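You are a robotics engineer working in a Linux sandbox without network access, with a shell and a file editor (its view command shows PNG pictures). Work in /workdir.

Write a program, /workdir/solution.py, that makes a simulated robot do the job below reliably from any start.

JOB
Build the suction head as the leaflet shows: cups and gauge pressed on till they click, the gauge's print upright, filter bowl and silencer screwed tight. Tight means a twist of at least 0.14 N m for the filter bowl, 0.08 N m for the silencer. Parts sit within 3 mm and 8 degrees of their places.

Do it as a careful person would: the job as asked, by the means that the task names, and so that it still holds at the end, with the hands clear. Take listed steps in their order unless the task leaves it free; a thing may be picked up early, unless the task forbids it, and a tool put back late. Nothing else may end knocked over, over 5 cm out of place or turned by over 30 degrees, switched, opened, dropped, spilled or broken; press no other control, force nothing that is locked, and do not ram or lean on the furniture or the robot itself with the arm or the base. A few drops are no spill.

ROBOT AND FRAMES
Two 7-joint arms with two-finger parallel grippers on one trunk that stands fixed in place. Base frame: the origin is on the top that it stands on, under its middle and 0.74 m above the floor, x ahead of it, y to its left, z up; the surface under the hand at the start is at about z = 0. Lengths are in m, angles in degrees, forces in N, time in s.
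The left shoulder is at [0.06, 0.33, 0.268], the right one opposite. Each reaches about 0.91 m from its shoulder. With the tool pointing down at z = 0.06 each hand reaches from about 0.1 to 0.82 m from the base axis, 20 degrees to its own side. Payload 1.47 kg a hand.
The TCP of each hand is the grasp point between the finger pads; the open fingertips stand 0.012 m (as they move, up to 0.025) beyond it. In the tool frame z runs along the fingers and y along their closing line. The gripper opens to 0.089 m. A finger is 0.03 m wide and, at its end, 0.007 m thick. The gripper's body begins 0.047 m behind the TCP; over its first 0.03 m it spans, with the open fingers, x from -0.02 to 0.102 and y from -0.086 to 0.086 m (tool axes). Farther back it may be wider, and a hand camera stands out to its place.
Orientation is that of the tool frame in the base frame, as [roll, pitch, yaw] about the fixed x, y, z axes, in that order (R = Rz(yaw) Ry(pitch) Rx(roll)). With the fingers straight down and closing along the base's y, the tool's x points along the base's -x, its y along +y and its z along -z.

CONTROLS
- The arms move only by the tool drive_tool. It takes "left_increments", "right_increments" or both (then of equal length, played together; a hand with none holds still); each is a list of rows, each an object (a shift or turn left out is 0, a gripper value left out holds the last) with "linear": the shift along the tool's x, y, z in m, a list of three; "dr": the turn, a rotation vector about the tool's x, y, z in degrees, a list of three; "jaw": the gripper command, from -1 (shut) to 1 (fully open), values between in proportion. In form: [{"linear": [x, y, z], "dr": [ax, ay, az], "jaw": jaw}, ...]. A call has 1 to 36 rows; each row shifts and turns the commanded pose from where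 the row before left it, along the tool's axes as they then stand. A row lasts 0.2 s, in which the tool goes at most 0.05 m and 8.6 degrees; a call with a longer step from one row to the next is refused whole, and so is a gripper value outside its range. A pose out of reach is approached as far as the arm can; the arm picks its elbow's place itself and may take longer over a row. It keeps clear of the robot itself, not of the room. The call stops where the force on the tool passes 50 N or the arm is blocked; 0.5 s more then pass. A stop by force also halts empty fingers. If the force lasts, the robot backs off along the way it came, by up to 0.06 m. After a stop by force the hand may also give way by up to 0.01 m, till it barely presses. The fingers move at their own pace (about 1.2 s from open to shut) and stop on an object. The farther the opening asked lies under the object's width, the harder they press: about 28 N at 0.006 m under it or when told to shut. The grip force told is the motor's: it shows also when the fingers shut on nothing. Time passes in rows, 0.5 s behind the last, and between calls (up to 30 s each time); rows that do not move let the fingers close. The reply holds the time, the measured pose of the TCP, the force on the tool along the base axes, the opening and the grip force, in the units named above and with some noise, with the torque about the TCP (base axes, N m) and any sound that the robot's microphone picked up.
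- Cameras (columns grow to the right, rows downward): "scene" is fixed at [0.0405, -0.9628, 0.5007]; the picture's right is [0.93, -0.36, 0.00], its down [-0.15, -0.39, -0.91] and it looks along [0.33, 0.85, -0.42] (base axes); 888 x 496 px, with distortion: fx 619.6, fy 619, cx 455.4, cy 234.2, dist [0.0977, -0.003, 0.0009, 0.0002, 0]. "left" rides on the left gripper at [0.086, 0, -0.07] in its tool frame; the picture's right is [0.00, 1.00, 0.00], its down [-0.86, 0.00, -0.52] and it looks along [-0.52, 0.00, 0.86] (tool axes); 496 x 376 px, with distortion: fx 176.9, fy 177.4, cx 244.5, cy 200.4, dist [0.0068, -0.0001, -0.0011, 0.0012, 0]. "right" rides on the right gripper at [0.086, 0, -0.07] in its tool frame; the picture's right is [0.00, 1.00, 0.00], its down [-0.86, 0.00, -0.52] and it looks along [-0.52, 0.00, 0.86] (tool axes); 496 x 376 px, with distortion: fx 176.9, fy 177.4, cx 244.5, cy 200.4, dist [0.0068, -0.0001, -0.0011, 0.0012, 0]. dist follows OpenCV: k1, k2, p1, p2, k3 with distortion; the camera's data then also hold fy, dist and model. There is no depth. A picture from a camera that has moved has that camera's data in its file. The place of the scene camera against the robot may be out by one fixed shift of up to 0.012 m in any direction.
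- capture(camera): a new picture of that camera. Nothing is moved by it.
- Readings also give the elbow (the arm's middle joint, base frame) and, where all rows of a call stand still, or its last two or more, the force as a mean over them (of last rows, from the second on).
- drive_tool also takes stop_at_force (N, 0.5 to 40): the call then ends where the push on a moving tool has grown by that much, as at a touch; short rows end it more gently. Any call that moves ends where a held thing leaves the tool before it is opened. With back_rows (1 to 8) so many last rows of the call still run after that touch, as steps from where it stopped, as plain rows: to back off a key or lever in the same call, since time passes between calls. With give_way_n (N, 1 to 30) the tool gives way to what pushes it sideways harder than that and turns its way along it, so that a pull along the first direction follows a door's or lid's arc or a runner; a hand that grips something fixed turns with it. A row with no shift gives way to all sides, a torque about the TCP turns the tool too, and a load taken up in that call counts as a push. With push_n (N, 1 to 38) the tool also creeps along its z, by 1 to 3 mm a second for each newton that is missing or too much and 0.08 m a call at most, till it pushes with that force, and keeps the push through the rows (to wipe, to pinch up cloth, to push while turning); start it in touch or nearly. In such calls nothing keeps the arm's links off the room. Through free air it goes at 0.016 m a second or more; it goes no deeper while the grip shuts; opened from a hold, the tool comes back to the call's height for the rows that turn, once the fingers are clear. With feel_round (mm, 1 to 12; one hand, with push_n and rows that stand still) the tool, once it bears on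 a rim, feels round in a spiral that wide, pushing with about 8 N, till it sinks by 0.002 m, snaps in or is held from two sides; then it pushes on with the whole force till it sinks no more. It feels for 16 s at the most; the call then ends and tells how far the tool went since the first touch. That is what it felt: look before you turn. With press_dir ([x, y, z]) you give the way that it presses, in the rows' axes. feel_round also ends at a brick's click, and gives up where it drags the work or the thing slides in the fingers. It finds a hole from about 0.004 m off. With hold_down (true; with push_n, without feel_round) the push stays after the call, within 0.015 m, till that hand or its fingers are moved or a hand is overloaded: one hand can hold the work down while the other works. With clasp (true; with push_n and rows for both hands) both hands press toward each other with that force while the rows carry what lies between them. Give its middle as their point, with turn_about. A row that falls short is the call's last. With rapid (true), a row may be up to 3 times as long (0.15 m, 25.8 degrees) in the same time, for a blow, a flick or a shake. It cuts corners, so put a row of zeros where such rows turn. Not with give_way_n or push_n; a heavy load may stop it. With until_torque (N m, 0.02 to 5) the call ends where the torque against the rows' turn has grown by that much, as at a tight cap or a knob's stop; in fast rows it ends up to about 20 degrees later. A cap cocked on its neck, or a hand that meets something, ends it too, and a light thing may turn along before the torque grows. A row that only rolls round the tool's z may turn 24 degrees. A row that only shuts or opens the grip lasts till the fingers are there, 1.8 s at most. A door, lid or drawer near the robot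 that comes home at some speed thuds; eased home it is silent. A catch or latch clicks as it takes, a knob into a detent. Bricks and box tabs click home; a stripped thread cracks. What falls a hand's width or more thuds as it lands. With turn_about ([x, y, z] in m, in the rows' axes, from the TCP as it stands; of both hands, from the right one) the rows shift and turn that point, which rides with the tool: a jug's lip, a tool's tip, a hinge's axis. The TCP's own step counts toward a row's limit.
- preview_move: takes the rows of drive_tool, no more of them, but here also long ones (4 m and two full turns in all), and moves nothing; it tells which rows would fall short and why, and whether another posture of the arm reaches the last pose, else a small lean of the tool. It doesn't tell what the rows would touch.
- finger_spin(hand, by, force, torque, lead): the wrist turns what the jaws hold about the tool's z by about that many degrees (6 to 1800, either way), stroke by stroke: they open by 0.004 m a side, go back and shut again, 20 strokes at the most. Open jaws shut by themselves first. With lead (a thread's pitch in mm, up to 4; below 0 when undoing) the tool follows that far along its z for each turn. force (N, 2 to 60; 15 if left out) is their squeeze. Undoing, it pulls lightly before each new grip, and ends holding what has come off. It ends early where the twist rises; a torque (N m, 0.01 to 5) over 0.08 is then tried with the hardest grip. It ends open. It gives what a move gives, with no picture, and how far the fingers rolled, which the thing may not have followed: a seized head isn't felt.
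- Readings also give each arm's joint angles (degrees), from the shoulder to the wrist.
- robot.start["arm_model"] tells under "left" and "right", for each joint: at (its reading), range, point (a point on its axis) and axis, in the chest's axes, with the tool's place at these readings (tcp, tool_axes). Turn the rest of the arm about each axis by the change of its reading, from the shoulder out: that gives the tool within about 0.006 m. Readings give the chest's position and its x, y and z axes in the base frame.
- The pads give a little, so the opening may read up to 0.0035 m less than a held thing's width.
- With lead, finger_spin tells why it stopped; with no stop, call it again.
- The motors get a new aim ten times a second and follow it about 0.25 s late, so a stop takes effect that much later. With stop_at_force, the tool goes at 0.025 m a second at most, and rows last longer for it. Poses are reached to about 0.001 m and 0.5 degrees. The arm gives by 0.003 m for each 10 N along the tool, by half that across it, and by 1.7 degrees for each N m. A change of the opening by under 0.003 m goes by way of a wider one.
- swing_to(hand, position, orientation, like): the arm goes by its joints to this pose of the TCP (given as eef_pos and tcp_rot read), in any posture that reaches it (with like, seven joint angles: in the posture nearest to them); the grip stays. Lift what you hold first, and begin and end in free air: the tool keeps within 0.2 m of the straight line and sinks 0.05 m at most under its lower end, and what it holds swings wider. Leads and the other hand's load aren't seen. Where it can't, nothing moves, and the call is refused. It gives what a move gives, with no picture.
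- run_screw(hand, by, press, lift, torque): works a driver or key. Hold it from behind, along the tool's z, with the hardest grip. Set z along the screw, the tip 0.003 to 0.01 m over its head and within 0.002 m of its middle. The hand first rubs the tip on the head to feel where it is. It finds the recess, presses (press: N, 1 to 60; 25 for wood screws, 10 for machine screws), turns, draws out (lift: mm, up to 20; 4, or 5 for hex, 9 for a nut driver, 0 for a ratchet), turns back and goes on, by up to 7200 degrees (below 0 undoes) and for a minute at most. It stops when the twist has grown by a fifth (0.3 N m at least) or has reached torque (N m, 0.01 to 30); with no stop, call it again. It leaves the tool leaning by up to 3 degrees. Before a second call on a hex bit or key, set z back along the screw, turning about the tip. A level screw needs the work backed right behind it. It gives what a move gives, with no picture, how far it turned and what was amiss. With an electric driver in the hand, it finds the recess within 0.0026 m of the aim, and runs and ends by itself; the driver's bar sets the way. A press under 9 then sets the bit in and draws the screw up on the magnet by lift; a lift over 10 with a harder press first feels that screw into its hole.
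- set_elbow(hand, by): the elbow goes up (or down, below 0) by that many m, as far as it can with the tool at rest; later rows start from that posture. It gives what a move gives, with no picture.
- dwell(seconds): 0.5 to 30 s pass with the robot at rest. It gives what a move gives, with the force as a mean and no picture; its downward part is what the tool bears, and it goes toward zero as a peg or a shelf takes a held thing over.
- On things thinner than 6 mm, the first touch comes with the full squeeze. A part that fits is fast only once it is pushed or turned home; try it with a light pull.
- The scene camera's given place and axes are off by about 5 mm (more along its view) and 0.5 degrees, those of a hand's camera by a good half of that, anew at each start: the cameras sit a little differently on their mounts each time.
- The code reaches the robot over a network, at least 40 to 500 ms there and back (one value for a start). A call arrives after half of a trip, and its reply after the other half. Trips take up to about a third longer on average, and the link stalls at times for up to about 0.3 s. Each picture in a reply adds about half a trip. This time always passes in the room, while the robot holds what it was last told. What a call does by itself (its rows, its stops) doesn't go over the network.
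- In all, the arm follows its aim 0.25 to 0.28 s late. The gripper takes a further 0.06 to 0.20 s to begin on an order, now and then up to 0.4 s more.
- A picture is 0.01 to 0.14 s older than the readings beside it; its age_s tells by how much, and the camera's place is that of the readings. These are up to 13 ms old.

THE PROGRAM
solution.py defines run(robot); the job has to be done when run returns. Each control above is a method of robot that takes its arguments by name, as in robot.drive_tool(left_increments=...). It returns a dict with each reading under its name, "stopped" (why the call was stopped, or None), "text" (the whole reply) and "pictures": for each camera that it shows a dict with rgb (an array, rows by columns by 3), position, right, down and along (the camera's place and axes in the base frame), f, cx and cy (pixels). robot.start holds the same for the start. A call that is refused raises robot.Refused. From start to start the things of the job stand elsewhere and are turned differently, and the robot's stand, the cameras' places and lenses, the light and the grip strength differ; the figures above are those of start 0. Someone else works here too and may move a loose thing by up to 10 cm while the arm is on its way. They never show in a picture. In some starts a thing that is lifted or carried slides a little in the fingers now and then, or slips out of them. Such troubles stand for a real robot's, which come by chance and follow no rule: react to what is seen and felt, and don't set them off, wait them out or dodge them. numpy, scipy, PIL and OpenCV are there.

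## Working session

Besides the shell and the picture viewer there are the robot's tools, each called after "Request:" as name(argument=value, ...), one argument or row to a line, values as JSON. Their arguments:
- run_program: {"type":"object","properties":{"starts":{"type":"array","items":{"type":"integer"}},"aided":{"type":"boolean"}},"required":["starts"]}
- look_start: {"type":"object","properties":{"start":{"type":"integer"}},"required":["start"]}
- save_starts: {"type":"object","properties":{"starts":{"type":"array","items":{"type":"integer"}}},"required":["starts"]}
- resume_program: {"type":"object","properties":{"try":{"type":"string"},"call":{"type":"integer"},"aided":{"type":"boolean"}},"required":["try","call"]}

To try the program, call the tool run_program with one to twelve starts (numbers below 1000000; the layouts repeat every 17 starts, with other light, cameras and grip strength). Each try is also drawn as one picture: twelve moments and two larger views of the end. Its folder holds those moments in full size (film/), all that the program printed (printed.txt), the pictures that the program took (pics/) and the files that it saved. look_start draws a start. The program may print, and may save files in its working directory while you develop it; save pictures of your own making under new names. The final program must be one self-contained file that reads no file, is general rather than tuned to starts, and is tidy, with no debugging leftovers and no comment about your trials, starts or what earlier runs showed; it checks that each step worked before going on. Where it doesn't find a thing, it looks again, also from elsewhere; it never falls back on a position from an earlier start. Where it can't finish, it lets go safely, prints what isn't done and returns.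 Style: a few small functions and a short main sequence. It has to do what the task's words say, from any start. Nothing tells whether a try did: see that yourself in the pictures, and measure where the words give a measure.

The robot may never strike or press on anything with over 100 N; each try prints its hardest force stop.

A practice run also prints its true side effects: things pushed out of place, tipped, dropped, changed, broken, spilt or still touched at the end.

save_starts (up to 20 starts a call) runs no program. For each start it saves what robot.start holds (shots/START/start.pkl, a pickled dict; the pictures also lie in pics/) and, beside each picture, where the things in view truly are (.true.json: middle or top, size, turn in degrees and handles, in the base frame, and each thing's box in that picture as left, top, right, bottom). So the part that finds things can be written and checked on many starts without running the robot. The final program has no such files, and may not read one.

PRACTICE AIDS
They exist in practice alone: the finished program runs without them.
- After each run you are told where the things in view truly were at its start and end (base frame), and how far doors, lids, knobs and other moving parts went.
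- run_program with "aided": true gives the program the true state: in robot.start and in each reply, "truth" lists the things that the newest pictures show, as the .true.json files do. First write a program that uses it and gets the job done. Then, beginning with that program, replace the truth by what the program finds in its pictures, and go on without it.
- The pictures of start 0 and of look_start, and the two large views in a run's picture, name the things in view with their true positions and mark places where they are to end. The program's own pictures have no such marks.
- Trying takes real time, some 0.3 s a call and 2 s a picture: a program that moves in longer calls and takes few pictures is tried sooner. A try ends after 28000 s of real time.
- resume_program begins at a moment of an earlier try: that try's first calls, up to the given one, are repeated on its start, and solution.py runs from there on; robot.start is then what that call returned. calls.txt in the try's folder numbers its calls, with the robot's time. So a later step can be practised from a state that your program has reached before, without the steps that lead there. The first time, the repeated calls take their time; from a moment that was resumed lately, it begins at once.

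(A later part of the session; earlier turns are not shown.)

```bash
cd /workdir; sed -n 495,905p solution.py
```

```text
        return
    bearings = np.sign(arm.shoulder[1]) * np.array([75, 95, 115, 135, 55])
    spots, twist = ring(0.38, 0.35, np.radians(bearings)) + [*arm.shoulder, 0], np.clip(arm.twist(arm.pose()), 60, 300)
    poses = np.column_stack([spots, bearings + twist, 0 * bearings])
    for _ in range(3):
        if any(travel(arm, table, pose) for pose in sorted(poses, key=lambda pose: -min(table.clearance(hand_at(pose)), 0.2))):
            arm.unwind()
            arm.parked = True
            return
        arm.back_out()


# ---------------------------------------------------------------- the parts

# A paint's tint against wood: on a face that stands, and on one that looks up.
WHITE = (-0.07, -0.12, -0.25), (-0.16, -0.24, 0.5)
BLACK = (-0.02, -0.07, -1.1), (-0.14, -0.25, -0.62)
RED = (0.7, 0.0, -1.0), (0.78, -0.11, -0.5)
BLUE = (-0.5, -0.66, -1.0), (-0.63, -0.74, -0.32)
YELLOW = (0.01, 0.26, -0.4), (-0.07, 0.17, 0.33)
GLASS = (-0.16, -0.2, -0.45), (-0.23, -0.28, 0.0)
GREY = (-0.07, -0.15, -0.55), (-0.19, -0.31, 0.0)
BRASS = (0.12, 0.45, -0.6), (0.05, 0.42, -0.1)


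class Kind:
    """A solid of revolution: radius and height (mm) from the foot up, and the paint between each two of them.

    It is gripped at the height `pinch`, can rest at `tilts` when it has fallen, and counts as seen if it fits by `sure`.
    """

    def __init__(self, name, pinch, tilts, sure, paints, profile):
        self.name, self.pinch, self.tilts, self.sure = name, UP * pinch * MM, tilts, sure
        self.paints, self.profile = np.array(paints), np.array(profile) * MM
        self.radius, self.height = self.profile.max(0)
        self.tube = profile[-1][0] > 0          # it may be mounted either way up


SHORT_SLEEVE = Kind("short sleeve", 19, [90], 0.38, [WHITE] * 3, [(6.4, 0), (10.8, 0), (10.8, 23.2), (6.4, 23.2)])
LONG_SLEEVE = Kind("long sleeve", 28, [90], 0.38, [BLACK] * 3, [(6.4, 0), (10.8, 0), (10.8, 37.1), (6.4, 37.1)])
ELEMENT = Kind("filter element", 26, [90], 0.3, [YELLOW] * 3, [(6.4, 0), (11.7, 0), (11.7, 33.3), (6.4, 33.3)])
SMALL_CUP = Kind("small cup", 18, [80, 180], 0.25, [RED] * 6,
                 [(4.3, 0), (10.8, 0), (10.8, 13.5), (12.8, 17.8), (9.5, 22.5), (14.8, 29.7), (0, 29.7)])
LARGE_CUP = Kind("large cup", 18, [71, 180], 0.25, [BLUE] * 6,
                 [(4.3, 0), (10.8, 0), (10.8, 13.5), (16.3, 17.6), (10.7, 22.5), (18.9, 29.7), (0, 29.7)])
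BOWL = Kind("filter bowl", 44, [90, 180], 0.28, [BLACK, BLACK, GLASS, GLASS],
            [(17.5, 0), (22.2, 0), (22, 13), (20.3, 52), (0, 52)])
SILENCER = Kind("silencer", 36, [90, 180], 0.3, [BRASS, BRASS, GREY, GREY],
                [(5.3, 0), (11, 0), (11, 9), (11, 44.5), (0, 44.5)])
GAUGE = Kind("gauge", 22, [55, 90, 180], 0.28, [BRASS, BRASS, BLACK, BLACK, WHITE],
             [(5.4, 0), (10, 0), (10, 14.2), (19.6, 14.2), (18.2, 30.2), (0, 30.2)])


def likeness(tint, paint):
    hue = length((tint - paint)[..., :2]) / (0.06 + 0.15 * length(paint[..., :2]) + 0.08 * ramp(paint[..., 2], -0.5, -1))
    brightness = (np.maximum(tint[..., 2], -1.1) - paint[..., 2]) / 0.38
    return np.exp(-0.5 * (hue ** 2 + brightness ** 2))


def paint_match(view, kind, frame):
    """How well the picture shows this kind's paints where a part in this frame would be, from 0 to 1."""
    eye, angles, total = frame.into(view.eye), np.arange(48) * np.pi / 24, np.zeros(2)
    for low, high, (shaded, lit) in zip(kind.profile, kind.profile[1:], kind.paints):
        r, z = (low + (high - low) * np.resize([0.3, 0.5, 0.7], 48)[:, None]).T
        points, normals = ring(r, z, angles), ring(high[1] - low[1], low[0] - high[0], angles)
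        area = r * np.maximum((normals * unit(eye - points)).sum(1), 0) * ~hidden(kind.profile, points, eye)
        paint = shaded + (lit - shaded) * np.maximum(unit(normals) @ frame.axes[2], 0)[:, None]
        total += likeness(sample(view.tint, view.project(frame.out(points))), paint) @ area, area.sum()
    return total[0] / total[1]


def blobs(view, paints, height, core, halo, hole=0.0):
    """Places at this height where the picture shows these paints within the radius `core`, but not beyond `halo`."""
    step = 0.002
    spots = grid(*[np.arange(-0.3, 0.3, step)] * 2, [0])[:, :, 0] + [*view.eye[:2], height]
    like = np.max([likeness(view.tint, paint) for paint in np.unique(paints, axis=0)], 0).astype(np.float32)
    radius = length(grid(*[np.arange(-21, 22) * step] * 2))
    template = share((radius >= hole) & (radius < core)) - share(abs(radius - halo - 0.005) < 0.003)
    score = cv2.filter2D(sample(like, view.project(spots)), -1, template)
    return spots[(score > 0.15) & (score == cv2.dilate(score, np.ones((9, 9))))]


def well_seen(view, point):
    column, row = view.project(point)
    return 20 < column < view.rgb.shape[1] - 20 and 15 < row < FINGER_ROW - 8 and unit(view.eye - point)[2] > 0.5


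class Part:
    """A part and its frame: the origin is the middle of its foot, and z runs along its axis. A score over 1 means seen."""

    def __init__(self, kind, frame, score=0.0):
        self.kind, self.frame, self.score = kind, frame, score
        self.middle, self.axis = frame.out(UP * kind.height / 2), frame.axes[:, 2]
        self.lying = abs(self.axis[2]) < 0.9
        self.bottom, self.top = self.span(UP)

    def span(self, direction):
        """From where to where the part reaches along a direction."""
        (radii, heights), along = self.kind.profile.T, self.axis @ direction
        ends = self.frame.origin @ direction + heights * along + np.outer([-1, 1], radii) * np.sqrt(abs(1 - along ** 2))
        return ends.min(), ends.max()

    def refit(self, view, reaches=(3, 1.5)):
        """This part, shifted (and if it lies, turned) on what it rests on to where the picture shows it."""
        def place(values):
            moved = Frame(self.middle + [*values[:2], 0], about_z(values[2] * self.lying))
            return moved.carry(Frame(self.frame.origin - self.middle, self.frame.axes))

        values, found = fit_outline([view], partial(outline, self.kind.profile), place, np.zeros(3), reaches, [0.005, 0.005, 17])
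        frame = place(values)
        score = found * paint_match(view, self.kind, frame) / self.kind.sure
        if self.kind is GAUGE and self.axis[2] > 0.9 and score > 1:
            frame = frame.carry(on_table(0, 0, dial_yaw(view, frame)))
        return Part(self.kind, frame, score)

    def best_fit(self, view):
        """The best refit of this part or of the same end for end; if it lies, also from a little along its axis."""
        axes = self.frame.axes
        flipped = about_z(180) @ axes if self.lying else axes @ about_y(180)
        shifts = np.outer((0, -0.007, 0.007) if self.lying else [0], self.axis * [1, 1, 0])
        guesses = [Part(self.kind, Frame(self.middle + shift, axes).carry(Frame(-UP * self.kind.height / 2)))
                   for axes in ([axes] if self.kind.tube else [axes, flipped]) for shift in shifts]
        return max((guess.refit(view, (4, 2, 1.25)) for guess in guesses), key=lambda part: part.score)

    def overlaps(self, other):
        return length(self.middle - other.middle) < 0.75 * (self.kind.radius + other.kind.radius)

    def is_gone(self, view):
        top = self.frame.out(ring(0.75 * self.kind.radius, self.kind.height - MM, np.arange(12) * np.pi / 6))
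        return well_seen(view, self.middle) and woodiness(sample(view.tint, view.project(top))).mean() > 0.6


def resting(kind, eye, spot, level, yaw, tilt):
    """A part that rests at this level and whose middle the eye sees in the direction of the spot."""
    part = Part(kind, Frame(np.zeros(3), about_z(yaw) @ about_y(tilt)))
    middle = eye + (spot - eye) * (level + part.middle[2] - part.bottom - eye[2]) / (spot - eye)[2]
    return Part(kind, Frame(middle - part.middle, part.frame.axes))


def dial_yaw(view, frame):
    """By how much the gauge's print (ticks, needle, hub and word) is turned against this frame."""
    def arc(radii, degrees):
        return ring(np.array(radii)[:, None], 0, np.radians(degrees)).reshape(-1, 3)

    ticks, word = np.arange(-35, 216, 25), np.linspace([-7, -9.3, 0], [7, -9.3, 0], 9)
    inked = np.vstack([arc([14.7, 16], ticks), arc(range(3, 15), [-35]), arc([0] * 3, [0]), word])
    blank = arc([14.7, 16], ticks + 12.5)
    ink = cv2.morphologyEx(np.log(view.rgb[..., 1] + 8), cv2.MORPH_BLACKHAT, np.ones((5, 5)))
    trials = grid(*[np.arange(-4, 5) * 0.6] * 2, np.arange(360)).reshape(-1, 3)
    turns = Rotation.from_rotvec(np.outer(np.radians(trials[:, 2]), -UP)).as_matrix()

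    def darkness(marks):
        return sample(ink, view.project(frame.out((marks @ turns + trials[:, None] * [1, 1, 0]) * MM + UP * GAUGE.height))).sum(1)

    return wrap(trials[np.argmax(darkness(inked) - darkness(blank)), 2])


# ---------------------------------------------------------------- what is known of the table

def box_gap(points, half_x, half_y, top):
    x, y, z = np.moveaxis(points, -1, 0)
    return np.max([abs(x) - half_x, abs(y) - half_y, 2 * (z - top)], 0)


def post_gap(points, posts):
    """Gaps to the nearest of some upright cylinders, each given as x, y, radius and top."""
    x, y, z = np.moveaxis(points[..., None], -2, 0)
    return np.maximum(np.hypot(x - posts[:, 0], y - posts[:, 1]) - posts[:, 2], 2 * (z - posts[:, 3])).min(-1)


class Table:
    def __init__(self, plate, leaflet, arms):
        self.plate, self.leaflet, self.loose, self.mounted = plate, leaflet, [], []
        self.robot_posts = [[*arm.shoulder, 0.064, 0.3] for arm in arms] + [[0, 0, 0.05, 0.5]]
        self.wanted = [step.kind for step in STEPS]
        self.upset = None                       # the kind of which a part may have fallen

    def gaps(self, points, parts):
        """Gaps to the plate with its feet and studs, the leaflet, the wall behind that, the robot and these parts."""
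        on_plate, (u, v, z) = self.plate.into(points), np.moveaxis(self.leaflet.into(points), -1, 0)
        feet = box_gap(abs(on_plate) - [0.1, 0, 0], 0.013, PLATE[1] + 0.026, 0.014)
        leaflet = np.max([abs(u) - LEAFLET_HALF_WIDTH, z * np.cos(LEAFLET_SLOPE) - v * np.sin(LEAFLET_SLOPE), z - 0.27], 0)
        studs = [[*self.plate.out(np.append(spot, 0) * MM)[:2], *np.max(profile, 0) * MM] for spot, profile in STUDS]
        posts = [[*(part.middle + part.axis * part.kind.height * along)[:2], part.kind.radius, part.top]
                 for part in parts for along in ((-0.3, 0, 0.3) if part.lying else (0,))]
        return np.min([box_gap(on_plate, *PLATE), feet, leaflet, LEAFLET_DEPTH - v,
                       post_gap(points, np.array(studs + posts + self.robot_posts))], 0)

    def clearance(self, points, but=None):
        return self.gaps(points, [part for part in self.mounted + self.loose if part is not but]).min()

    def may_show(self, view, part):
        """Whether there is room for this part, and the picture would show it."""
        supported = part.bottom < 0.01 or box_gap(self.plate.into(part.middle), *PLATE[:2], 1) < 0
        room = self.gaps(part.middle * [1, 1, 0] + UP * (part.bottom + 0.008), self.mounted) > 0.004
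        return (supported and room and well_seen(view, part.middle)
                and self.gaps(np.linspace(part.middle + UP * 0.008, view.eye, 60), self.mounted).min() > 0)

    def standing_parts(self, view, kind):
        (rim, _), (hole, _) = kind.profile[-2:]
        for top in blobs(view, kind.paints[-1, 1:], kind.height, rim - MM, kind.radius, hole):
            if self.may_show(view, part := Part(kind, on_table(*top[:2]))):
                yield part.refit(view)

    def fallen_parts(self, view, kind):
        """At each patch of this kind's paints, the resting pose that fits best."""
        paints = np.vstack([kind.paints[:, 1], kind.paints.mean(1)])
        turns = [(yaw, tilt) for tilt in [0, *kind.tilts] for yaw in range(0, 360, 30 if tilt % 180 else 360)]
        for spot in blobs(view, paints, kind.radius, kind.radius, np.hypot(kind.radius, kind.height / 2)):
            guesses = [resting(kind, view.eye, spot, level, *turned) for level in (0, PLATE[2]) for turned in turns]
            guesses = [part for part in guesses if self.may_show(view, part) and paint_match(view, kind, part.frame) > 0.3]
            for part in sorted([part.refit(view, (8, 4, 2)) for part in guesses], key=lambda part: part.score)[-2:]:
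                yield part.best_fit(view)

    def add(self, part):
        """List a part as loose, unless something that fits better was seen in its place."""
        rivals = [other for other in self.loose if other.overlaps(part)]
        if part.score > 1 and all(part.score > other.score for other in rivals):
            self.loose = [other for other in self.loose if other not in rivals] + [part]

    def notice(self, view):
        """Bring the list of loose parts up to date with a picture."""
        self.loose = [part for part in self.loose if not part.is_gone(view)]
        seen = [part for kind in set(self.wanted) for part in self.standing_parts(view, kind)]
        for part in sorted([*seen, *self.fallen_parts(view, self.upset)] if self.upset else seen, key=lambda part: part.score):
            self.add(part)


# ---------------------------------------------------------------- looking round

def effort(arm, poses):
    """Roughly the seconds that it takes the arm to get to these poses."""
    here = arm.pose()
    return np.maximum(length(poses[:, :2] - here[:2]) / 0.2, abs(arm.twist(poses) - arm.twist(here)) / 35)


def in_sight(poses, spots):
    """For each pose of the hand, which spots of the table its camera sees well."""
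    away = spots[None, :, :2] - poses[:, None, :2]
    ahead = ring(1, 0, np.radians(poses[:, 3]))[:, None, :2]
    along, aside = (away * ahead).sum(2) + 0.086, (away * ahead[..., ::-1] * [-1, 1]).sum(2)
    height = poses[:, 2:3] + 0.03
    return (along > -0.22 * height) & (along < 0.78 * height) & (abs(aside) < 0.85 * height)


def table_spots(table):
    """Spots all over the table around the plate."""
    spots = table.plate.out(grid(np.arange(-0.5, 0.51, 0.025), np.arange(-0.3, 0.27, 0.025), [0]).reshape(-1, 3))
    u, v, _ = table.leaflet.into(spots).T
    return spots[((abs(u) > LEAFLET_HALF_WIDTH) | (v < 0)) & (spots[:, 0] > -0.02)]


def sweep(arm, table, height, twists):
    """Yield pictures until all of the table on this arm's side has been in view."""
    poses = grid(np.arange(0.24, 0.66, 0.08), np.arange(-120, 121, 12), twists).reshape(-1, 3)
    places = ring(poses[:, 0], height, np.radians(poses[:, 1])) + [*arm.shoulder, 0]
    poses = np.column_stack([places, poses[:, 1] + poses[:, 2], np.zeros(len(poses))])
    poses, spots = poses[(poses[:, 0] > 0.1) & (length(poses[:, :2]) > 0.2)], table_spots(table)
    sight = in_sight(poses, spots[arm.distance(spots) <= arm.other.distance(spots)])
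    park(arm.other, table)
    for _ in range(40):
        best = np.argmax(sight.sum(1) / (8 + effort(arm, poses)))
        if sight[best].sum() <= sight.shape[1] // 100:
            return
        if table.clearance(hand_at(poses[best])) > 0.03 and travel(arm, table, poses[best]):
            sight[:, sight[best].copy()] = False
            yield arm.look()
        sight[(length(poses[:, :2] - poses[best, :2]) < 0.06) & (abs(wrap(poses[:, 3] - poses[best, 3])) < 30)] = False


def look_at_plate(arm, table):
    """Pictures of the plate from three places, with the camera turned another way at each."""
    twists = (35, 125, 215) if arm.twist(arm.pose()) < 180 else (325, 235, 145)
    park(arm.other, table)
    for u, twist in zip(np.sign(arm.shoulder[1]) * np.array([0.06, 0, -0.06]), twists):
        away = table.plate.out(np.array([u, 0, 0]))[:2] - arm.shoulder
        spot = arm.shoulder + unit(away) * np.clip(length(away), 0.24, 0.64)
        if travel(arm, table, np.array([*spot, CARRY, arm.bearing(spot) + twist, 0])):
            yield arm.look()


def find_plate_and_leaflet(arms):
    """Their rough places, from where the hands stand or else from higher up."""
    views = [arm.look() for arm in arms]
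    for twist in (150, 210, 90, 270):
        plate_score, *plate = best_match(views, PLATE[2], plate_template, range(0, 360, 3))
        leaflet_score, *leaflet = best_match(views, 0, leaflet_template, range(plate[2] - 12, plate[2] + 13, 2))
        if plate_score > 1.4 and leaflet_score > 1:
            return on_table(*plate), on_table(*leaflet)
        for arm in arms:
            start, goal = arm.pose(), np.array([0.36, 0.6 * arm.shoulder[1], 0.38, twist, 0])
            arm.move(*np.linspace([*start[:2], goal[2], start[3], 0], goal, 8))
        views = [arm.look() for arm in arms]
    raise Lost("the plate and the leaflet aren't to be seen")


def survey(arms):
    """Find the plate, the leaflet and the loose parts, and calibrate the hand cameras."""
    table, views = Table(*find_plate_and_leaflet(arms), arms), []
    for arm in arms:
        views += look_at_plate(arm, table)
        views += sweep(arm, table, 0.23, range(30, 331, 60))
    table.plate = calibrate(arms, views, table.plate)
    for view in views:
        table.notice(view)
    return table


def search(arms, table):
    """Yield pictures of the table in three rounds, each from other places, and with each picture its round."""
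    arms = sorted(arms, key=lambda arm: arm.parked)
    if not arms[0].parked:
        arms[0].withdraw()
        yield arms[0].look(), 0
    for round_number, (height, twists) in enumerate([(0.2, (60, 180, 300)), (0.26, (120, 240)), (0.18, (90, 150, 210, 270))]):
        for arm in sorted(arms, key=lambda arm: arm.parked):
            for view in sweep(arm, table, height, twists):
                yield view, round_number


def find(arms, table, kind):
    """The loose part of this kind to take next. If some are missing, they may have fallen and are looked for."""
    def known(score):
        return [part for part in table.loose if part.kind is kind and part.score > score]

    if len(known(1.2)) < table.wanted.count(kind):
        table.upset = kind
        for view, round_number in search(arms, table):
            table.notice(view)
            if len(known(1.2)) >= table.wanted.count(kind) or round_number > 0 and known(1):
                break
    if not known(1):
        raise Lost(f"no {kind.name} is to be seen")
    working = min(arms, key=lambda arm: arm.parked)
    return max(known(1), key=lambda part: min(part.score, 1.3) + 0.1 * (part.bottom > 0.01) - 0.1 * working.distance(part.middle))


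# ---------------------------------------------------------------- taking and setting down

PAD = np.array([0, 0, 0.012])                   # the middle of the finger pads in the tool frame
CLOSING = np.array([0, 1, 0])
TWISTS = np.arange(15, 346, 15)
LEANS = 27, 15, 0, -15, -30, -45, -63           # beyond these the camera or the wrist meets the table
NEAR, FAR = 0.18, 0.72                          # the wrist works between these distances from a shoulder


def opening(part, closing):
    return round(np.ptp(part.span(closing)) + 0.012, 3)


@lru_cache
def least_height(lean):
    """How far over a surface the hand must stay at this lean."""
    return 0.003 - tool_frame([0, 0, 0, 0, lean]).out(hand_points(0.02))[:, 2].min()


def pose_with(point, spot, yaw, lean, level=0.0):
    """The pose that brings a point of the tool frame to a spot, or as near as the surface at that level allows."""
    x, y, z = spot - tool_frame([0, 0, 0, yaw, lean]).out(point)
    return np.array([x, y, max(z, level + least_height(round(lean))), yaw, lean])


def awkwardness(arm, table, pose, width, but=None):
    """A cost in seconds for a tight place, a strained arm or a pose like one tried before; infinite if it won't do."""
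    wrist = backed(pose, WRIST)
    far = arm.distance(wrist)
    near = np.hypot(min(far, arm.other.distance(wrist)), max(wrist[2] - arm.shoulder_height, 0))
    if near < NEAR or far > FAR or (gap := table.clearance(hand_into(pose, width), but)) < 0.002:
        return np.inf
    wound = abs(arm.twist(pose) - 180)
    strain = 5 * ramp(near, NEAR + 0.035, NEAR) + ramp(far, FAR - 0.06, FAR) + np.interp(wound, [135, 165, 175], [0, 0.2, 3])
    strain += 3 * ramp(pose[4], -30, -60) * ramp(wound, 45, 120)
    return max(6 - gap / 0.002, 0) ** 2 + 20 * strain + abs(pose[4]) / 10 + sum(likeness_of_poses(pose, old) for old in arm.tried)


def likeness_of_poses(poses, pose):
    return 15 * np.exp(-np.sum(((poses - pose) / [0.04, 0.04, 0.04, 30, 12]) ** 2, -1))


def approach(arm, table, poses, costs, goal, limit=1000):
    """Go to `goal(pose)` for the cheapest of these poses that is in reach, and return that pose."""
    poses = np.array(poses)
    costs = costs + effort(arm, poses)
    for attempt in range(14):
        best = np.argmin(costs)
        if costs[best] > limit:
            break
        park(arm.other, table)
        if attempt >= 8 or arm.is_wound_up() and not arm.held:
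            park(arm, table)
        if travel(arm, table, goal(poses[best]), poses[best], *way_up(poses[best])):
            arm.tried.append(poses[best])
            return poses[best]
        costs += likeness_of_poses(poses, poses[best])
        costs[best] = np.inf
    return None


def grasps(arm, part):
    """Poses that take the part from all sides, also a little off its middle; a lying one across or end to end."""
    bearing = arm.bearing(part.middle)
    twists = (heading(part.axis) - bearing + np.arange(0, 360, 90)) % 360 if part.lying else TWISTS
    for yaw, lean, offset in product(bearing + twists, LEANS, (0, -0.007, 0.007)):
        ahead, closing, _ = about_z(yaw).T
        pinch = part.frame.out(part.kind.pinch)
        pinch += offset * ahead + (part.middle - pinch) @ closing * closing
        if part.axis[2] < 0.9 or lean > -40:
            yield pose_with(PAD, pinch, yaw, lean, part.bottom)


def rightings(held, lean):
```

Request:
run_program(
  starts=[4000,4001,4002,4003,4004,4005,4006,4007,4008],
)

```text
start 4000: the program ran to its end; ended at 1025 s after 438 calls; force stops 0; side effects: none; picture: runs/026_start4000/film.png
truly, at the start (base frame, m): long spacer sleeve middle [0.43, 0.177, 0.019], turned 69.0 degrees; long spacer sleeve middle [0.349, 0.344, 0.019], turned -37.0 degrees; short spacer sleeve middle [0.275, 0.278, 0.012], turned -148.0 degrees; short spacer sleeve middle [0.153, 0.092, 0.012], turned 50.0 degrees; long spacer sleeve middle [0.219, 0.269, 0.019], turned -88.0 degrees; long spacer sleeve middle [0.358, 0.221, 0.019], turned -26.0 degrees; filter element middle [0.122, 0.214, 0.017], turned -5.0 degrees; large suction cup middle [0.072, 0.114, 0.015], turned -31.0 degrees; large suction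 cup middle [0.103, -0.144, 0.015], turned 82.0 degrees; large suction cup middle [0.385, 0.09, 0.015], turned 104.0 degrees; large suction cup middle [0.269, -0.285, 0.015], turned 99.0 degrees; small suction cup middle [0.242, -0.128, 0.015], turned -27.0 degrees; small suction cup middle [0.396, -0.021, 0.015], turned -93.0 degrees; silencer middle [0.152, -0.192, 0.023], turned 73.0 degrees; vacuum gauge middle [0.443, -0.236, 0.015], turned -89.0 degrees; leaflet middle [0.564, 0.066, 0.133], turned -91.0 degrees
truly, at the end (base frame, m): long spacer sleeve middle [0.305, 0.068, 0.053], turned 59.0 degrees; long spacer sleeve middle [0.235, 0.069, 0.053], turned -97.0 degrees; short spacer sleeve middle [0.235, 0.135, 0.046], turned -164.0 degrees; short spacer sleeve middle [0.305, 0.135, 0.046], turned 34.0 degrees; long spacer sleeve middle [0.305, 0.202, 0.053], turned -97.0 degrees; long spacer sleeve middle [0.236, 0.202, 0.053], turned -23.0 degrees; filter element middle [0.298, -0.002, 0.061], turned 6.0 degrees; large suction cup middle [0.305, 0.202, 0.087], turned 58.0 degrees; large suction cup middle [0.305, 0.068, 0.087], turned 120.0 degrees; large suction cup middle [0.235, 0.202, 0.087], turned 133.0 degrees; large suction cup middle [0.235, 0.068, 0.087], turned 159.0 degrees; small suction cup middle [0.235, 0.135, 0.073], turned 9.0 degrees; small suction cup middle [0.305, 0.135, 0.073], turned -70.0 degrees; filter bowl middle [0.298, -0.002, 0.061], turned -51.0 degrees; silencer middle [0.238, -0.048, 0.057], turned 74.0 degrees; vacuum gauge middle [0.235, 0.01, 0.049], turned -90.0 degrees
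Trying the long sleeve again: the part can't be mounted as it is held.
Trying the large cup again: the part can't be mounted as it is held.
Trying the filter element again: the part can't be mounted as it is held.
Trying the filter bowl again: the part can't be mounted as it is held.
Trying the silencer again: the part can't be mounted as it is held.
The suction head is built.

start 4001: the program ran to its end; ended at 972 s after 449 calls; force stops 0; side effects: none; picture: runs/026_start4001/film.png
truly, at the start (base frame, m): long spacer sleeve middle [0.416, 0.025, 0.019], turned 172.0 degrees; long spacer sleeve middle [0.307, 0.113, 0.019], turned -110.0 degrees; short spacer sleeve middle [0.325, 0.164, 0.012], turned 79.0 degrees; short spacer sleeve middle [0.124, -0.102, 0.012], turned 10.0 degrees; long spacer sleeve middle [0.394, 0.099, 0.019], turned 95.0 degrees; long spacer sleeve middle [0.378, 0.303, 0.019], turned 107.0 degrees; filter element middle [0.411, 0.163, 0.017], turned -36.0 degrees; large suction cup middle [0.524, -0.306, 0.015], turned 178.0 degrees; large suction cup middle [0.274, -0.261, 0.015], turned -153.0 degrees; large suction cup middle [0.185, -0.107, 0.015], turned -14.0 degrees; large suction cup middle [0.041, -0.207, 0.015], turned 2.0 degrees; small suction cup middle [0.229, -0.515, 0.015], turned -2.0 degrees; small suction cup middle [0.084, -0.031, 0.015], turned 162.0 degrees; filter bowl middle [0.115, 0.117, 0.026], turned -77.0 degrees; silencer middle [0.37, -0.062, 0.023], turned 30.0 degrees; vacuum gauge middle [0.328, -0.384, 0.015], turned 123.0 degrees
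truly, at the end (base frame, m): long spacer sleeve middle [0.305, 0.052, 0.053], turned 170.0 degrees; long spacer sleeve middle [0.235, 0.051, 0.053], turned -90.0 degrees; short spacer sleeve middle [0.235, -0.014, 0.046], turned 46.0 degrees; short spacer sleeve middle [0.305, -0.015, 0.046], turned -40.0 degrees; long spacer sleeve middle [0.305, -0.082, 0.053], turned 70.0 degrees; long spacer sleeve middle [0.235, -0.081, 0.053], turned 110.0 degrees; filter element middle [0.298, -0.152, 0.061], turned -23.0 degrees; large suction cup middle [0.235, 0.052, 0.087], turned -134.0 degrees; large suction cup middle [0.305, -0.082, 0.087], turned -47.0 degrees; large suction cup middle [0.305, 0.052, 0.087], turned -47.0 degrees; large suction cup middle [0.235, -0.082, 0.087], turned -102.0 degrees; small suction cup middle [0.235, -0.015, 0.073], turned -179.0 degrees; small suction cup middle [0.305, -0.015, 0.073], turned -179.0 degrees; filter bowl middle [0.298, -0.152, 0.061], turned 72.0 degrees; silencer middle [0.238, -0.198, 0.057], turned -4.0 degrees; vacuum gauge middle [0.235, -0.14, 0.049], turned -90.0 degrees
Trying the small cup again: the part can't be mounted as it is held.
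Trying the large cup again: the part can't be mounted as it is held.
Trying the large cup again: the part doesn't click home.
The suction head is built.

start 4002: the program ran to its end; ended at 877 s after 389 calls; force stops 0; side effects: none; picture: runs/026_start4002/film.png
truly, at the start (base frame, m): long spacer sleeve middle [0.442, -0.008, 0.019], turned 147.0 degrees; long spacer sleeve middle [0.292, -0.238, 0.019], turned 177.0 degrees; short spacer sleeve middle [0.442, -0.169, 0.012], turned -39.0 degrees; short spacer sleeve middle [0.589, 0.19, 0.012], turned 152.0 degrees; long spacer sleeve middle [0.442, 0.212, 0.019], turned -36.0 degrees; long spacer sleeve middle [0.334, 0.143, 0.019], turned -95.0 degrees; filter element middle [0.514, -0.155, 0.017], turned -15.0 degrees; large suction cup middle [0.182, -0.295, 0.015], turned -94.0 degrees; large suction cup middle [0.468, -0.527, 0.015], turned -157.0 degrees; large suction cup middle [0.337, -0.515, 0.015], turned 170.0 degrees; large suction cup middle [0.484, -0.356, 0.015], turned 15.0 degrees; small suction cup middle [0.185, -0.128, 0.015], turned -134.0 degrees; small suction cup middle [0.157, -0.587, 0.015], turned 140.0 degrees; filter bowl middle [0.138, 0.221, 0.026], turned 14.0 degrees; silencer middle [0.406, -0.489, 0.023], turned -20.0 degrees; vacuum gauge middle [0.38, -0.59, 0.015], turned 0.0 degrees
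truly, at the end (base frame, m): long spacer sleeve middle [0.405, -0.181, 0.053], turned 161.0 degrees; long spacer sleeve middle [0.335, -0.182, 0.053], turned -161.0 degrees; short spacer sleeve middle [0.405, -0.115, 0.046], turned -15.0 degrees; short spacer sleeve middle [0.335, -0.114, 0.046], turned 108.0 degrees; long spacer sleeve middle [0.335, -0.047, 0.053], turned -27.0 degrees; long spacer sleeve middle [0.405, -0.048, 0.053], turned -78.0 degrees; filter element middle [0.399, -0.252, 0.061], turned -18.0 degrees; large suction cup middle [0.405, -0.048, 0.087], turned 19.0 degrees; large suction cup middle [0.335, -0.182, 0.087], turned -88.0 degrees; large suction cup middle [0.335, -0.048, 0.087], turned -156.0 degrees; large suction cup middle [0.405, -0.182, 0.087], turned 57.0 degrees; small suction cup middle [0.405, -0.115, 0.073], turned -82.0 degrees; small suction cup middle [0.335, -0.115, 0.073], turned -157.0 degrees; filter bowl middle [0.398, -0.252, 0.061], turned 169.0 degrees; silencer middle [0.338, -0.298, 0.057], turned -18.0 degrees; vacuum gauge middle [0.335, -0.24, 0.049], turned -90.0 degrees
Trying the small cup again: the part slipped out of the fingers.
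Trying the large cup again: the part can't be mounted as it is held.
Trying the filter bowl again: the part can't be mounted as it is held.
The suction head is built.

start 4003: the program ran to its end; ended at 852 s after 419 calls; force stops 0; side effects: none; picture: runs/026_start4003/film.png
truly, at the start (base frame, m): long spacer sleeve middle [0.409, 0.037, 0.019], turned 48.0 degrees; long spacer sleeve middle [0.44, 0.17, 0.019], turned -58.0 degrees; short spacer sleeve middle [0.331, 0.362, 0.012], turned -83.0 degrees; short spacer sleeve middle [0.401, 0.275, 0.012], turned -123.0 degrees; long spacer sleeve middle [0.145, 0.072, 0.019], turned 64.0 degrees; long spacer sleeve middle [0.04, 0.217, 0.019], turned 105.0 degrees; filter element middle [0.221, 0.038, 0.017], turned -92.0 degrees; large suction cup middle [0.233, -0.017, 0.015], turned -55.0 degrees; large suction cup middle [0.279, -0.254, 0.015], turned -121.0 degrees; large suction cup middle [0.387, -0.213, 0.015], turned 73.0 degrees; large suction cup middle [0.072, -0.123, 0.015], turned -14.0 degrees; small suction cup middle [0.557, -0.217, 0.015], turned -17.0 degrees; small suction cup middle [0.313, -0.315, 0.015], turned -8.0 degrees; filter bowl middle [0.181, 0.249, 0.026], turned 64.0 degrees; silencer middle [0.38, -0.366, 0.023], turned -107.0 degrees; vacuum gauge middle [0.4, -0.295, 0.015], turned 41.0 degrees
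truly, at the end (base frame, m): long spacer sleeve middle [0.286, -0.032, 0.053], turned 45.0 degrees; long spacer sleeve middle [0.355, -0.032, 0.053], turned -63.0 degrees; short spacer sleeve middle [0.285, 0.035, 0.046], turned -157.0 degrees; short spacer sleeve middle [0.355, 0.035, 0.046], turned 159.0 degrees; long spacer sleeve middle [0.355, 0.102, 0.053], turned 113.0 degrees; long spacer sleeve middle [0.285, 0.102, 0.053], turned -168.0 degrees; filter element middle [0.349, -0.102, 0.061], turned 179.0 degrees; large suction cup middle [0.285, -0.032, 0.087], turned -68.0 degrees; large suction cup middle [0.285, 0.102, 0.087], turned -50.0 degrees; large suction cup middle [0.355, -0.032, 0.087], turned 128.0 degrees; large suction cup middle [0.355, 0.102, 0.087], turned -89.0 degrees; small suction cup middle [0.285, 0.035, 0.073], turned 58.0 degrees; small suction cup middle [0.355, 0.035, 0.073], turned 38.0 degrees; filter bowl middle [0.348, -0.102, 0.061], turned -171.0 degrees; silencer middle [0.288, -0.148, 0.057], turned -93.0 degrees; vacuum gauge middle [0.285, -0.09, 0.049], turned -90.0 degrees
Trying the long sleeve again: the part can't be mounted as it is held.
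Trying the large cup again: the fingers didn't get the part.
Trying the large cup again: the part can't be mounted as it is held.
Trying the filter bowl again: the part can't be mounted as it is held.
The suction head is built.

start 4004: the program ran to its end; ended at 995 s after 438 calls; force stops 0; side effects: none; picture: runs/026_start4004/film.png
truly, at the start (base frame, m): long spacer sleeve middle [0.268, 0.209, 0.019], turned 161.0 degrees; long spacer sleeve middle [0.276, 0.417, 0.019], turned 160.0 degrees; short spacer sleeve middle [0.475, 0.359, 0.012], turned 146.0 degrees; short spacer sleeve middle [0.266, 0.046, 0.012], turned 23.0 degrees; long spacer sleeve middle [0.338, 0.376, 0.019], turned 87.0 degrees; long spacer sleeve middle [0.266, 0.317, 0.019], turned 115.0 degrees; filter element middle [0.477, 0.074, 0.017], turned -3.0 degrees; large suction cup middle [0.17, 0.105, 0.015], turned 130.0 degrees; large suction cup middle [0.383, -0.291, 0.015], turned -170.0 degrees; large suction cup middle [0.106, -0.146, 0.015], turned 54.0 degrees; large suction cup middle [0.417, -0.211, 0.015], turned 77.0 degrees; small suction cup middle [0.512, -0.052, 0.015], turned 163.0 degrees; small suction cup middle [0.498, -0.182, 0.015], turned 45.0 degrees; filter bowl middle [0.606, 0.341, 0.026], turned 165.0 degrees; silencer middle [0.268, -0.206, 0.023], turned -42.0 degrees; vacuum gauge middle [0.425, -0.132, 0.015], turned -93.0 degrees
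truly, at the end (base frame, m): long spacer sleeve middle [0.404, 0.118, 0.053], turned 179.0 degrees; long spacer sleeve middle [0.335, 0.253, 0.053], turned 151.0 degrees; short spacer sleeve middle [0.334, 0.185, 0.046], turned 135.0 degrees; short spacer sleeve middle [0.405, 0.186, 0.046], turned -20.0 degrees; long spacer sleeve middle [0.335, 0.118, 0.053], turned 84.0 degrees; long spacer sleeve middle [0.405, 0.252, 0.053], turned 121.0 degrees; filter element middle [0.397, 0.048, 0.061], turned 18.0 degrees; large suction cup middle [0.405, 0.252, 0.087], turned -134.0 degrees; large suction cup middle [0.335, 0.118, 0.087], turned -118.0 degrees; large suction cup middle [0.335, 0.252, 0.087], turned 2.0 degrees; large suction cup middle [0.405, 0.118, 0.087], turned 58.0 degrees; small suction cup middle [0.405, 0.185, 0.073], turned -166.0 degrees; small suction cup middle [0.335, 0.185, 0.073], turned 125.0 degrees; filter bowl middle [0.398, 0.048, 0.061], turned 4.0 degrees; silencer middle [0.338, 0.002, 0.057], turned 8.0 degrees; vacuum gauge middle [0.335, 0.06, 0.049], turned -89.0 degrees
Trying the large cup again: the part can't be mounted as it is held.
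Trying the large cup again: the part slipped out of the fingers.
Trying the large cup again: the part can't be mounted as it is held.
Trying the large cup again: the part can't be mounted as it is held.
Trying the large cup again: the part can't be mounted as it is held.
The suction head is built.

start 4005: the program ran to its end; ended at 847 s after 400 calls; force stops 0; side effects: none; picture: runs/026_start4005/film.png
truly, at the start (base frame, m): long spacer sleeve middle [0.252, 0.107, 0.019], turned -140.0 degrees; long spacer sleeve middle [0.26, -0.117, 0.019], turned 50.0 degrees; short spacer sleeve middle [0.235, 0.023, 0.012], turned 156.0 degrees; short spacer sleeve middle [0.113, 0.124, 0.012], turned 75.0 degrees; long spacer sleeve middle [0.333, 0.181, 0.019], turned -49.0 degrees; long spacer sleeve middle [0.307, 0.285, 0.019], turned -71.0 degrees; filter element middle [0.18, 0.164, 0.017], turned 176.0 degrees; large suction cup middle [0.176, -0.253, 0.015], turned -91.0 degrees; large suction cup middle [0.453, -0.113, 0.015], turned -19.0 degrees; large suction cup middle [0.451, -0.239, 0.015], turned -88.0 degrees; large suction cup middle [0.504, -0.18, 0.015], turned 91.0 degrees; small suction cup middle [0.508, -0.398, 0.015], turned 147.0 degrees; small suction cup middle [0.363, -0.264, 0.015], turned -2.0 degrees; filter bowl middle [0.396, 0.14, 0.026], turned -41.0 degrees; silencer middle [0.47, -0.549, 0.023], turned -133.0 degrees; vacuum gauge middle [0.288, -0.235, 0.015], turned -8.0 degrees
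truly, at the end (base frame, m): long spacer sleeve middle [0.336, 0.052, 0.053], turned -158.0 degrees; long spacer sleeve middle [0.405, 0.052, 0.053], turned 82.0 degrees; short spacer sleeve middle [0.405, -0.015, 0.046], turned 103.0 degrees; short spacer sleeve middle [0.335, -0.014, 0.046], turned 10.0 degrees; long spacer sleeve middle [0.405, -0.082, 0.053], turned -110.0 degrees; long spacer sleeve middle [0.335, -0.082, 0.053], turned -34.0 degrees; filter element middle [0.398, -0.151, 0.061], turned 126.0 degrees; large suction cup middle [0.405, 0.052, 0.087], turned -84.0 degrees; large suction cup middle [0.405, -0.082, 0.087], turned -13.0 degrees; large suction cup middle [0.335, 0.052, 0.087], turned -1.0 degrees; large suction cup middle [0.335, -0.082, 0.087], turned 115.0 degrees; small suction cup middle [0.335, -0.015, 0.073], turned -95.0 degrees; small suction cup middle [0.405, -0.015, 0.073], turned -3.0 degrees; filter bowl middle [0.398, -0.152, 0.061], turned 141.0 degrees; silencer middle [0.338, -0.198, 0.057], turned -139.0 degrees; vacuum gauge middle [0.335, -0.14, 0.049], turned -90.0 degrees
Trying the large cup again: the part can't be mounted as it is held.
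The suction head is built.

start 4006: the program ran to its end; ended at 937 s after 384 calls; force stops 0; side effects: none; picture: runs/026_start4006/film.png
truly, at the start (base frame, m): long spacer sleeve middle [0.344, 0.097, 0.019], turned -103.0 degrees; long spacer sleeve middle [0.362, 0.408, 0.019], turned 21.0 degrees; short spacer sleeve middle [0.181, 0.279, 0.012], turned 164.0 degrees; short spacer sleeve middle [0.572, 0.303, 0.012], turned -24.0 degrees; long spacer sleeve middle [0.514, 0.05, 0.019], turned -95.0 degrees; long spacer sleeve middle [0.155, 0.081, 0.019], turned 26.0 degrees; filter element middle [0.185, 0.154, 0.017], turned 43.0 degrees; large suction cup middle [0.43, -0.278, 0.015], turned 146.0 degrees; large suction cup middle [0.202, -0.305, 0.015], turned -172.0 degrees; large suction cup middle [0.504, -0.034, 0.015], turned -5.0 degrees; large suction cup middle [0.481, -0.401, 0.015], turned -156.0 degrees; small suction cup middle [0.507, -0.476, 0.015], turned -53.0 degrees; small suction cup middle [0.23, -0.167, 0.015], turned -154.0 degrees; filter bowl middle [0.41, 0.259, 0.026], turned -86.0 degrees; silencer middle [0.446, -0.033, 0.023], turned -120.0 degrees; vacuum gauge middle [0.508, -0.168, 0.015], turned 167.0 degrees
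truly, at the end (base frame, m): long spacer sleeve middle [0.405, -0.081, 0.053], turned -83.0 degrees; long spacer sleeve middle [0.335, 0.052, 0.053], turned 21.0 degrees; short spacer sleeve middle [0.405, -0.015, 0.046], turned 176.0 degrees; short spacer sleeve middle [0.335, -0.015, 0.046], turned -12.0 degrees; long spacer sleeve middle [0.335, -0.082, 0.053], turned -89.0 degrees; long spacer sleeve middle [0.406, 0.052, 0.053], turned 28.0 degrees; filter element middle [0.398, -0.152, 0.061], turned -5.0 degrees; large suction cup middle [0.335, 0.052, 0.087], turned 134.0 degrees; large suction cup middle [0.405, 0.052, 0.087], turned -75.0 degrees; large suction cup middle [0.335, -0.082, 0.087], turned -13.0 degrees; large suction cup middle [0.405, -0.082, 0.087], turned -95.0 degrees; small suction cup middle [0.335, -0.015, 0.073], turned 89.0 degrees; small suction cup middle [0.405, -0.015, 0.073], turned -99.0 degrees; filter bowl middle [0.398, -0.152, 0.061], turned 78.0 degrees; silencer middle [0.338, -0.198, 0.057], turned -121.0 degrees; vacuum gauge middle [0.335, -0.14, 0.049], turned -90.0 degrees
Trying the short sleeve again: the part can't be mounted as it is held.
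Trying the large cup again: the part can't be mounted as it is held.
The suction head is built.

start 4007: the program ran to its end; ended at 916 s after 434 calls; force stops 0; side effects: none; picture: runs/026_start4007/film.png
truly, at the start (base frame, m): long spacer sleeve middle [0.248, 0.066, 0.019], turned -39.0 degrees; long spacer sleeve middle [0.291, -0.079, 0.019], turned -90.0 degrees; short spacer sleeve middle [0.496, 0.24, 0.012], turned -67.0 degrees; short spacer sleeve middle [0.545, 0.247, 0.012], turned 105.0 degrees; long spacer sleeve middle [0.356, 0.222, 0.019], turned -153.0 degrees; long spacer sleeve middle [0.376, 0.173, 0.019], turned -163.0 degrees; filter element middle [0.486, 0.074, 0.017], turned -167.0 degrees; large suction cup middle [0.347, -0.403, 0.015], turned -173.0 degrees; large suction cup middle [0.119, -0.45, 0.015], turned -72.0 degrees; large suction cup middle [0.21, -0.123, 0.015], turned -115.0 degrees; large suction cup middle [0.429, -0.318, 0.015], turned -170.0 degrees; small suction cup middle [0.476, -0.16, 0.015], turned 15.0 degrees; small suction cup middle [0.164, -0.27, 0.015], turned -79.0 degrees; filter bowl middle [0.256, 0.332, 0.026], turned -60.0 degrees; silencer middle [0.213, -0.434, 0.023], turned 109.0 degrees; vacuum gauge middle [0.34, -0.305, 0.015], turned -159.0 degrees
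truly, at the end (base frame, m): long spacer sleeve middle [0.335, 0.052, 0.053], turned -29.0 degrees; long spacer sleeve middle [0.335, -0.082, 0.053], turned -56.0 degrees; short spacer sleeve middle [0.405, -0.015, 0.046], turned -59.0 degrees; short spacer sleeve middle [0.335, -0.015, 0.046], turned 21.0 degrees; long spacer sleeve middle [0.405, 0.052, 0.053], turned 158.0 degrees; long spacer sleeve middle [0.404, -0.082, 0.053], turned -157.0 degrees; filter element middle [0.399, -0.152, 0.061], turned 147.0 degrees; large suction cup middle [0.335, -0.082, 0.087], turned -130.0 degrees; large suction cup middle [0.405, -0.082, 0.087], turned -3.0 degrees; large suction cup middle [0.405, 0.052, 0.087], turned -128.0 degrees; large suction cup middle [0.335, 0.052, 0.087], turned -147.0 degrees; small suction cup middle [0.335, -0.015, 0.073], turned 42.0 degrees; small suction cup middle [0.405, -0.015, 0.073], turned -104.0 degrees; filter bowl middle [0.398, -0.152, 0.061], turned 58.0 degrees; silencer middle [0.338, -0.198, 0.057], turned -160.0 degrees; vacuum gauge middle [0.335, -0.14, 0.049], turned -90.0 degrees
Trying the long sleeve again: the fingers didn't get the part.
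Trying the small cup again: the part can't be mounted as it is held.
Trying the large cup again: the part can't be mounted as it is held.
Trying the filter bowl again: the part can't be mounted as it is held.
Trying the silencer again: the part can't be mounted as it is held.
The suction head is built.

start 4008: the program ran to its end; ended at 934 s after 403 calls; force stops 0; side effects: none; picture: runs/026_start4008/film.png
truly, at the start (base frame, m): long spacer sleeve middle [0.321, 0.526, 0.019], turned 43.0 degrees; long spacer sleeve middle [0.347, 0.265, 0.019], turned -81.0 degrees; short spacer sleeve middle [0.41, 0.39, 0.012], turned -167.0 degrees; short spacer sleeve middle [0.213, 0.404, 0.012], turned 146.0 degrees; long spacer sleeve middle [0.224, 0.139, 0.019], turned -14.0 degrees; long spacer sleeve middle [0.087, 0.426, 0.019], turned -13.0 degrees; filter element middle [0.418, 0.044, 0.017], turned -56.0 degrees; large suction cup middle [0.299, -0.231, 0.015], turned 70.0 degrees; large suction cup middle [0.356, -0.101, 0.015], turned -147.0 degrees; large suction cup middle [0.053, -0.085, 0.015], turned -170.0 degrees; large suction cup middle [0.464, -0.284, 0.015], turned -8.0 degrees; small suction cup middle [0.191, 0.078, 0.015], turned -103.0 degrees; small suction cup middle [0.432, -0.38, 0.015], turned 92.0 degrees; filter bowl middle [0.281, 0.376, 0.026], turned -13.0 degrees; silencer middle [0.277, -0.132, 0.023], turned 1.0 degrees; vacuum gauge middle [0.402, -0.219, 0.015], turned -15.0 degrees
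truly, at the end (base frame, m): long spacer sleeve middle [0.356, 0.068, 0.053], turned -86.0 degrees; long spacer sleeve middle [0.285, 0.202, 0.053], turned -111.0 degrees; short spacer sleeve middle [0.355, 0.135, 0.046], turned -168.0 degrees; short spacer sleeve middle [0.285, 0.134, 0.046], turned 89.0 degrees; long spacer sleeve middle [0.355, 0.202, 0.053], turned -1.0 degrees; filter element middle [0.348, -0.002, 0.061], turned -52.0 degrees; large suction cup middle [0.285, 0.202, 0.087], turned 129.0 degrees; large suction cup middle [0.355, 0.068, 0.087], turned -132.0 degrees; large suction cup middle [0.355, 0.202, 0.087], turned 174.0 degrees; large suction cup middle [0.285, 0.068, 0.087], turned 106.0 degrees; small suction cup middle [0.355, 0.135, 0.073], turned -43.0 degrees; small suction cup middle [0.285, 0.135, 0.073], turned -106.0 degrees; filter bowl middle [0.348, -0.002, 0.061], turned 165.0 degrees; silencer middle [0.288, -0.048, 0.057], turned 23.0 degrees; vacuum gauge middle [0.285, 0.01, 0.049], turned -89.0 degrees; leaflet middle [0.566, 0.071, 0.133], turned -92.0 degrees
Trying the short sleeve again: the part can't be mounted as it is held.
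Trying the short sleeve again: the fingers didn't get the part.
Trying the long sleeve again: the part can't be mounted as it is held.
The suction head is built.
```

View /workdir/runs/026_start4008/film.png

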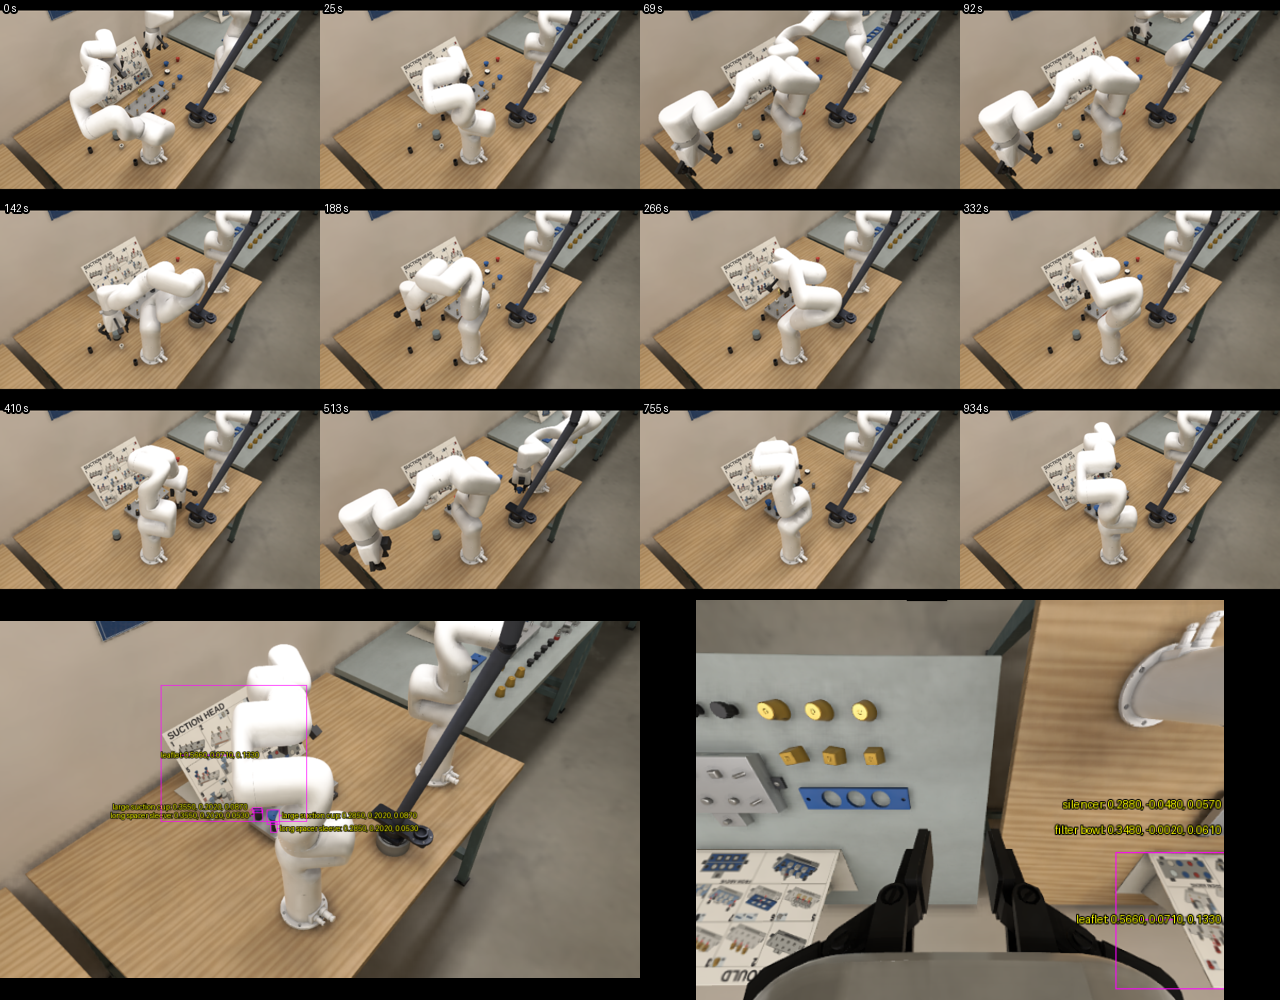

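```bash
cd /workdir; ls runs/026_start4008 runs/026_start4008/film; ls runs/026_start4008/pics | tail -5; cat runs/026_start4008/printed.txt; md5sum solution.py; cp solution.py final_candidate.py
```

```text
runs/026_start4008:
calls.txt
film
film.png
pics
printed.txt
solution.py

runs/026_start4008/film:
00_0s.png
01_25s.png
02_69s.png
03_92s.png
04_142s.png
05_188s.png
06_266s.png
07_332s.png
08_410s.png
09_513s.png
10_755s.png
11_934s.png
443_left.png
448_left.json
448_left.png
451_left.json
451_left.png
Trying the short sleeve again: the part can't be mounted as it is held.
Trying the short sleeve again: the fingers didn't get the part.
Trying the long sleeve again: the part can't be mounted as it is held.
The suction head is built.
80a2bade57a08947a71229e758c00b22  solution.py
```

```bash
cd /workdir; ls runs/026_start4008/pics/*.png | sed 's/.*\///' | tr '\n' ' '; python - <<'E'
import json,glob,numpy as np,cv2
P=np.array([0.285,0.068,0.055])
tiles=[]
for f in sorted(glob.glob('runs/026_start4008/pics/*.json')):
    if 'scene' in f or 'true' in f: continue
    c=json.load(open(f))
    if 'position' not in c: continue
    d=P-np.array(c['position']); v=np.array([d@c['right'],d@c['down'],d@c['along']])
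    if v[2]<0.05: continue
    u,w=c['f']*v[0]/v[2]+c['cx'],c['f']*v[1]/v[2]+c['cy']
    if 30<u<466 and 30<w<230 and np.linalg.norm(d)<0.33:
        im=cv2.imread(f[:-5]+'.png'); t=im[int(w)-30:int(w)+30,int(u)-30:int(u)+30]
        t=cv2.resize(t,(180,180),interpolation=cv2.INTER_CUBIC); cv2.putText(t,f.split('/')[-1][:-5],(2,12),0,0.45,(0,255,255),1)
        tiles.append(t)
tiles=tiles[-21:]
while len(tiles)%7: tiles.append(np.zeros_like(tiles[0]))
cv2.imwrite('view/s.png',np.vstack([np.hstack(tiles[k:k+7]) for k in range(0,len(tiles),7)]))
E
```

```text
000_left.png 000_right.png 000_scene.png 001_left.png 002_right.png 010_left.png 014_left.png 018_left.png 021_left.png 025_left.png 028_left.png 033_left.png 036_left.png 040_left.png 048_right.png 052_right.png 056_right.png 059_right.png 063_right.png 067_right.png 070_right.png 075_right.png 084_left.png 098_left.png 103_left.png 123_left.png 130_left.png 135_left.png 153_left.png 166_left.png 170_left.png 188_left.png 205_left.png 226_left.png 244_left.png 266_right.png 282_right.png 298_right.png 316_right.png 333_right.png 349_right.png 369_left.png 395_left.png 430_left.png 441_left.png 443_left.png 448_left.png 451_left.png 
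```

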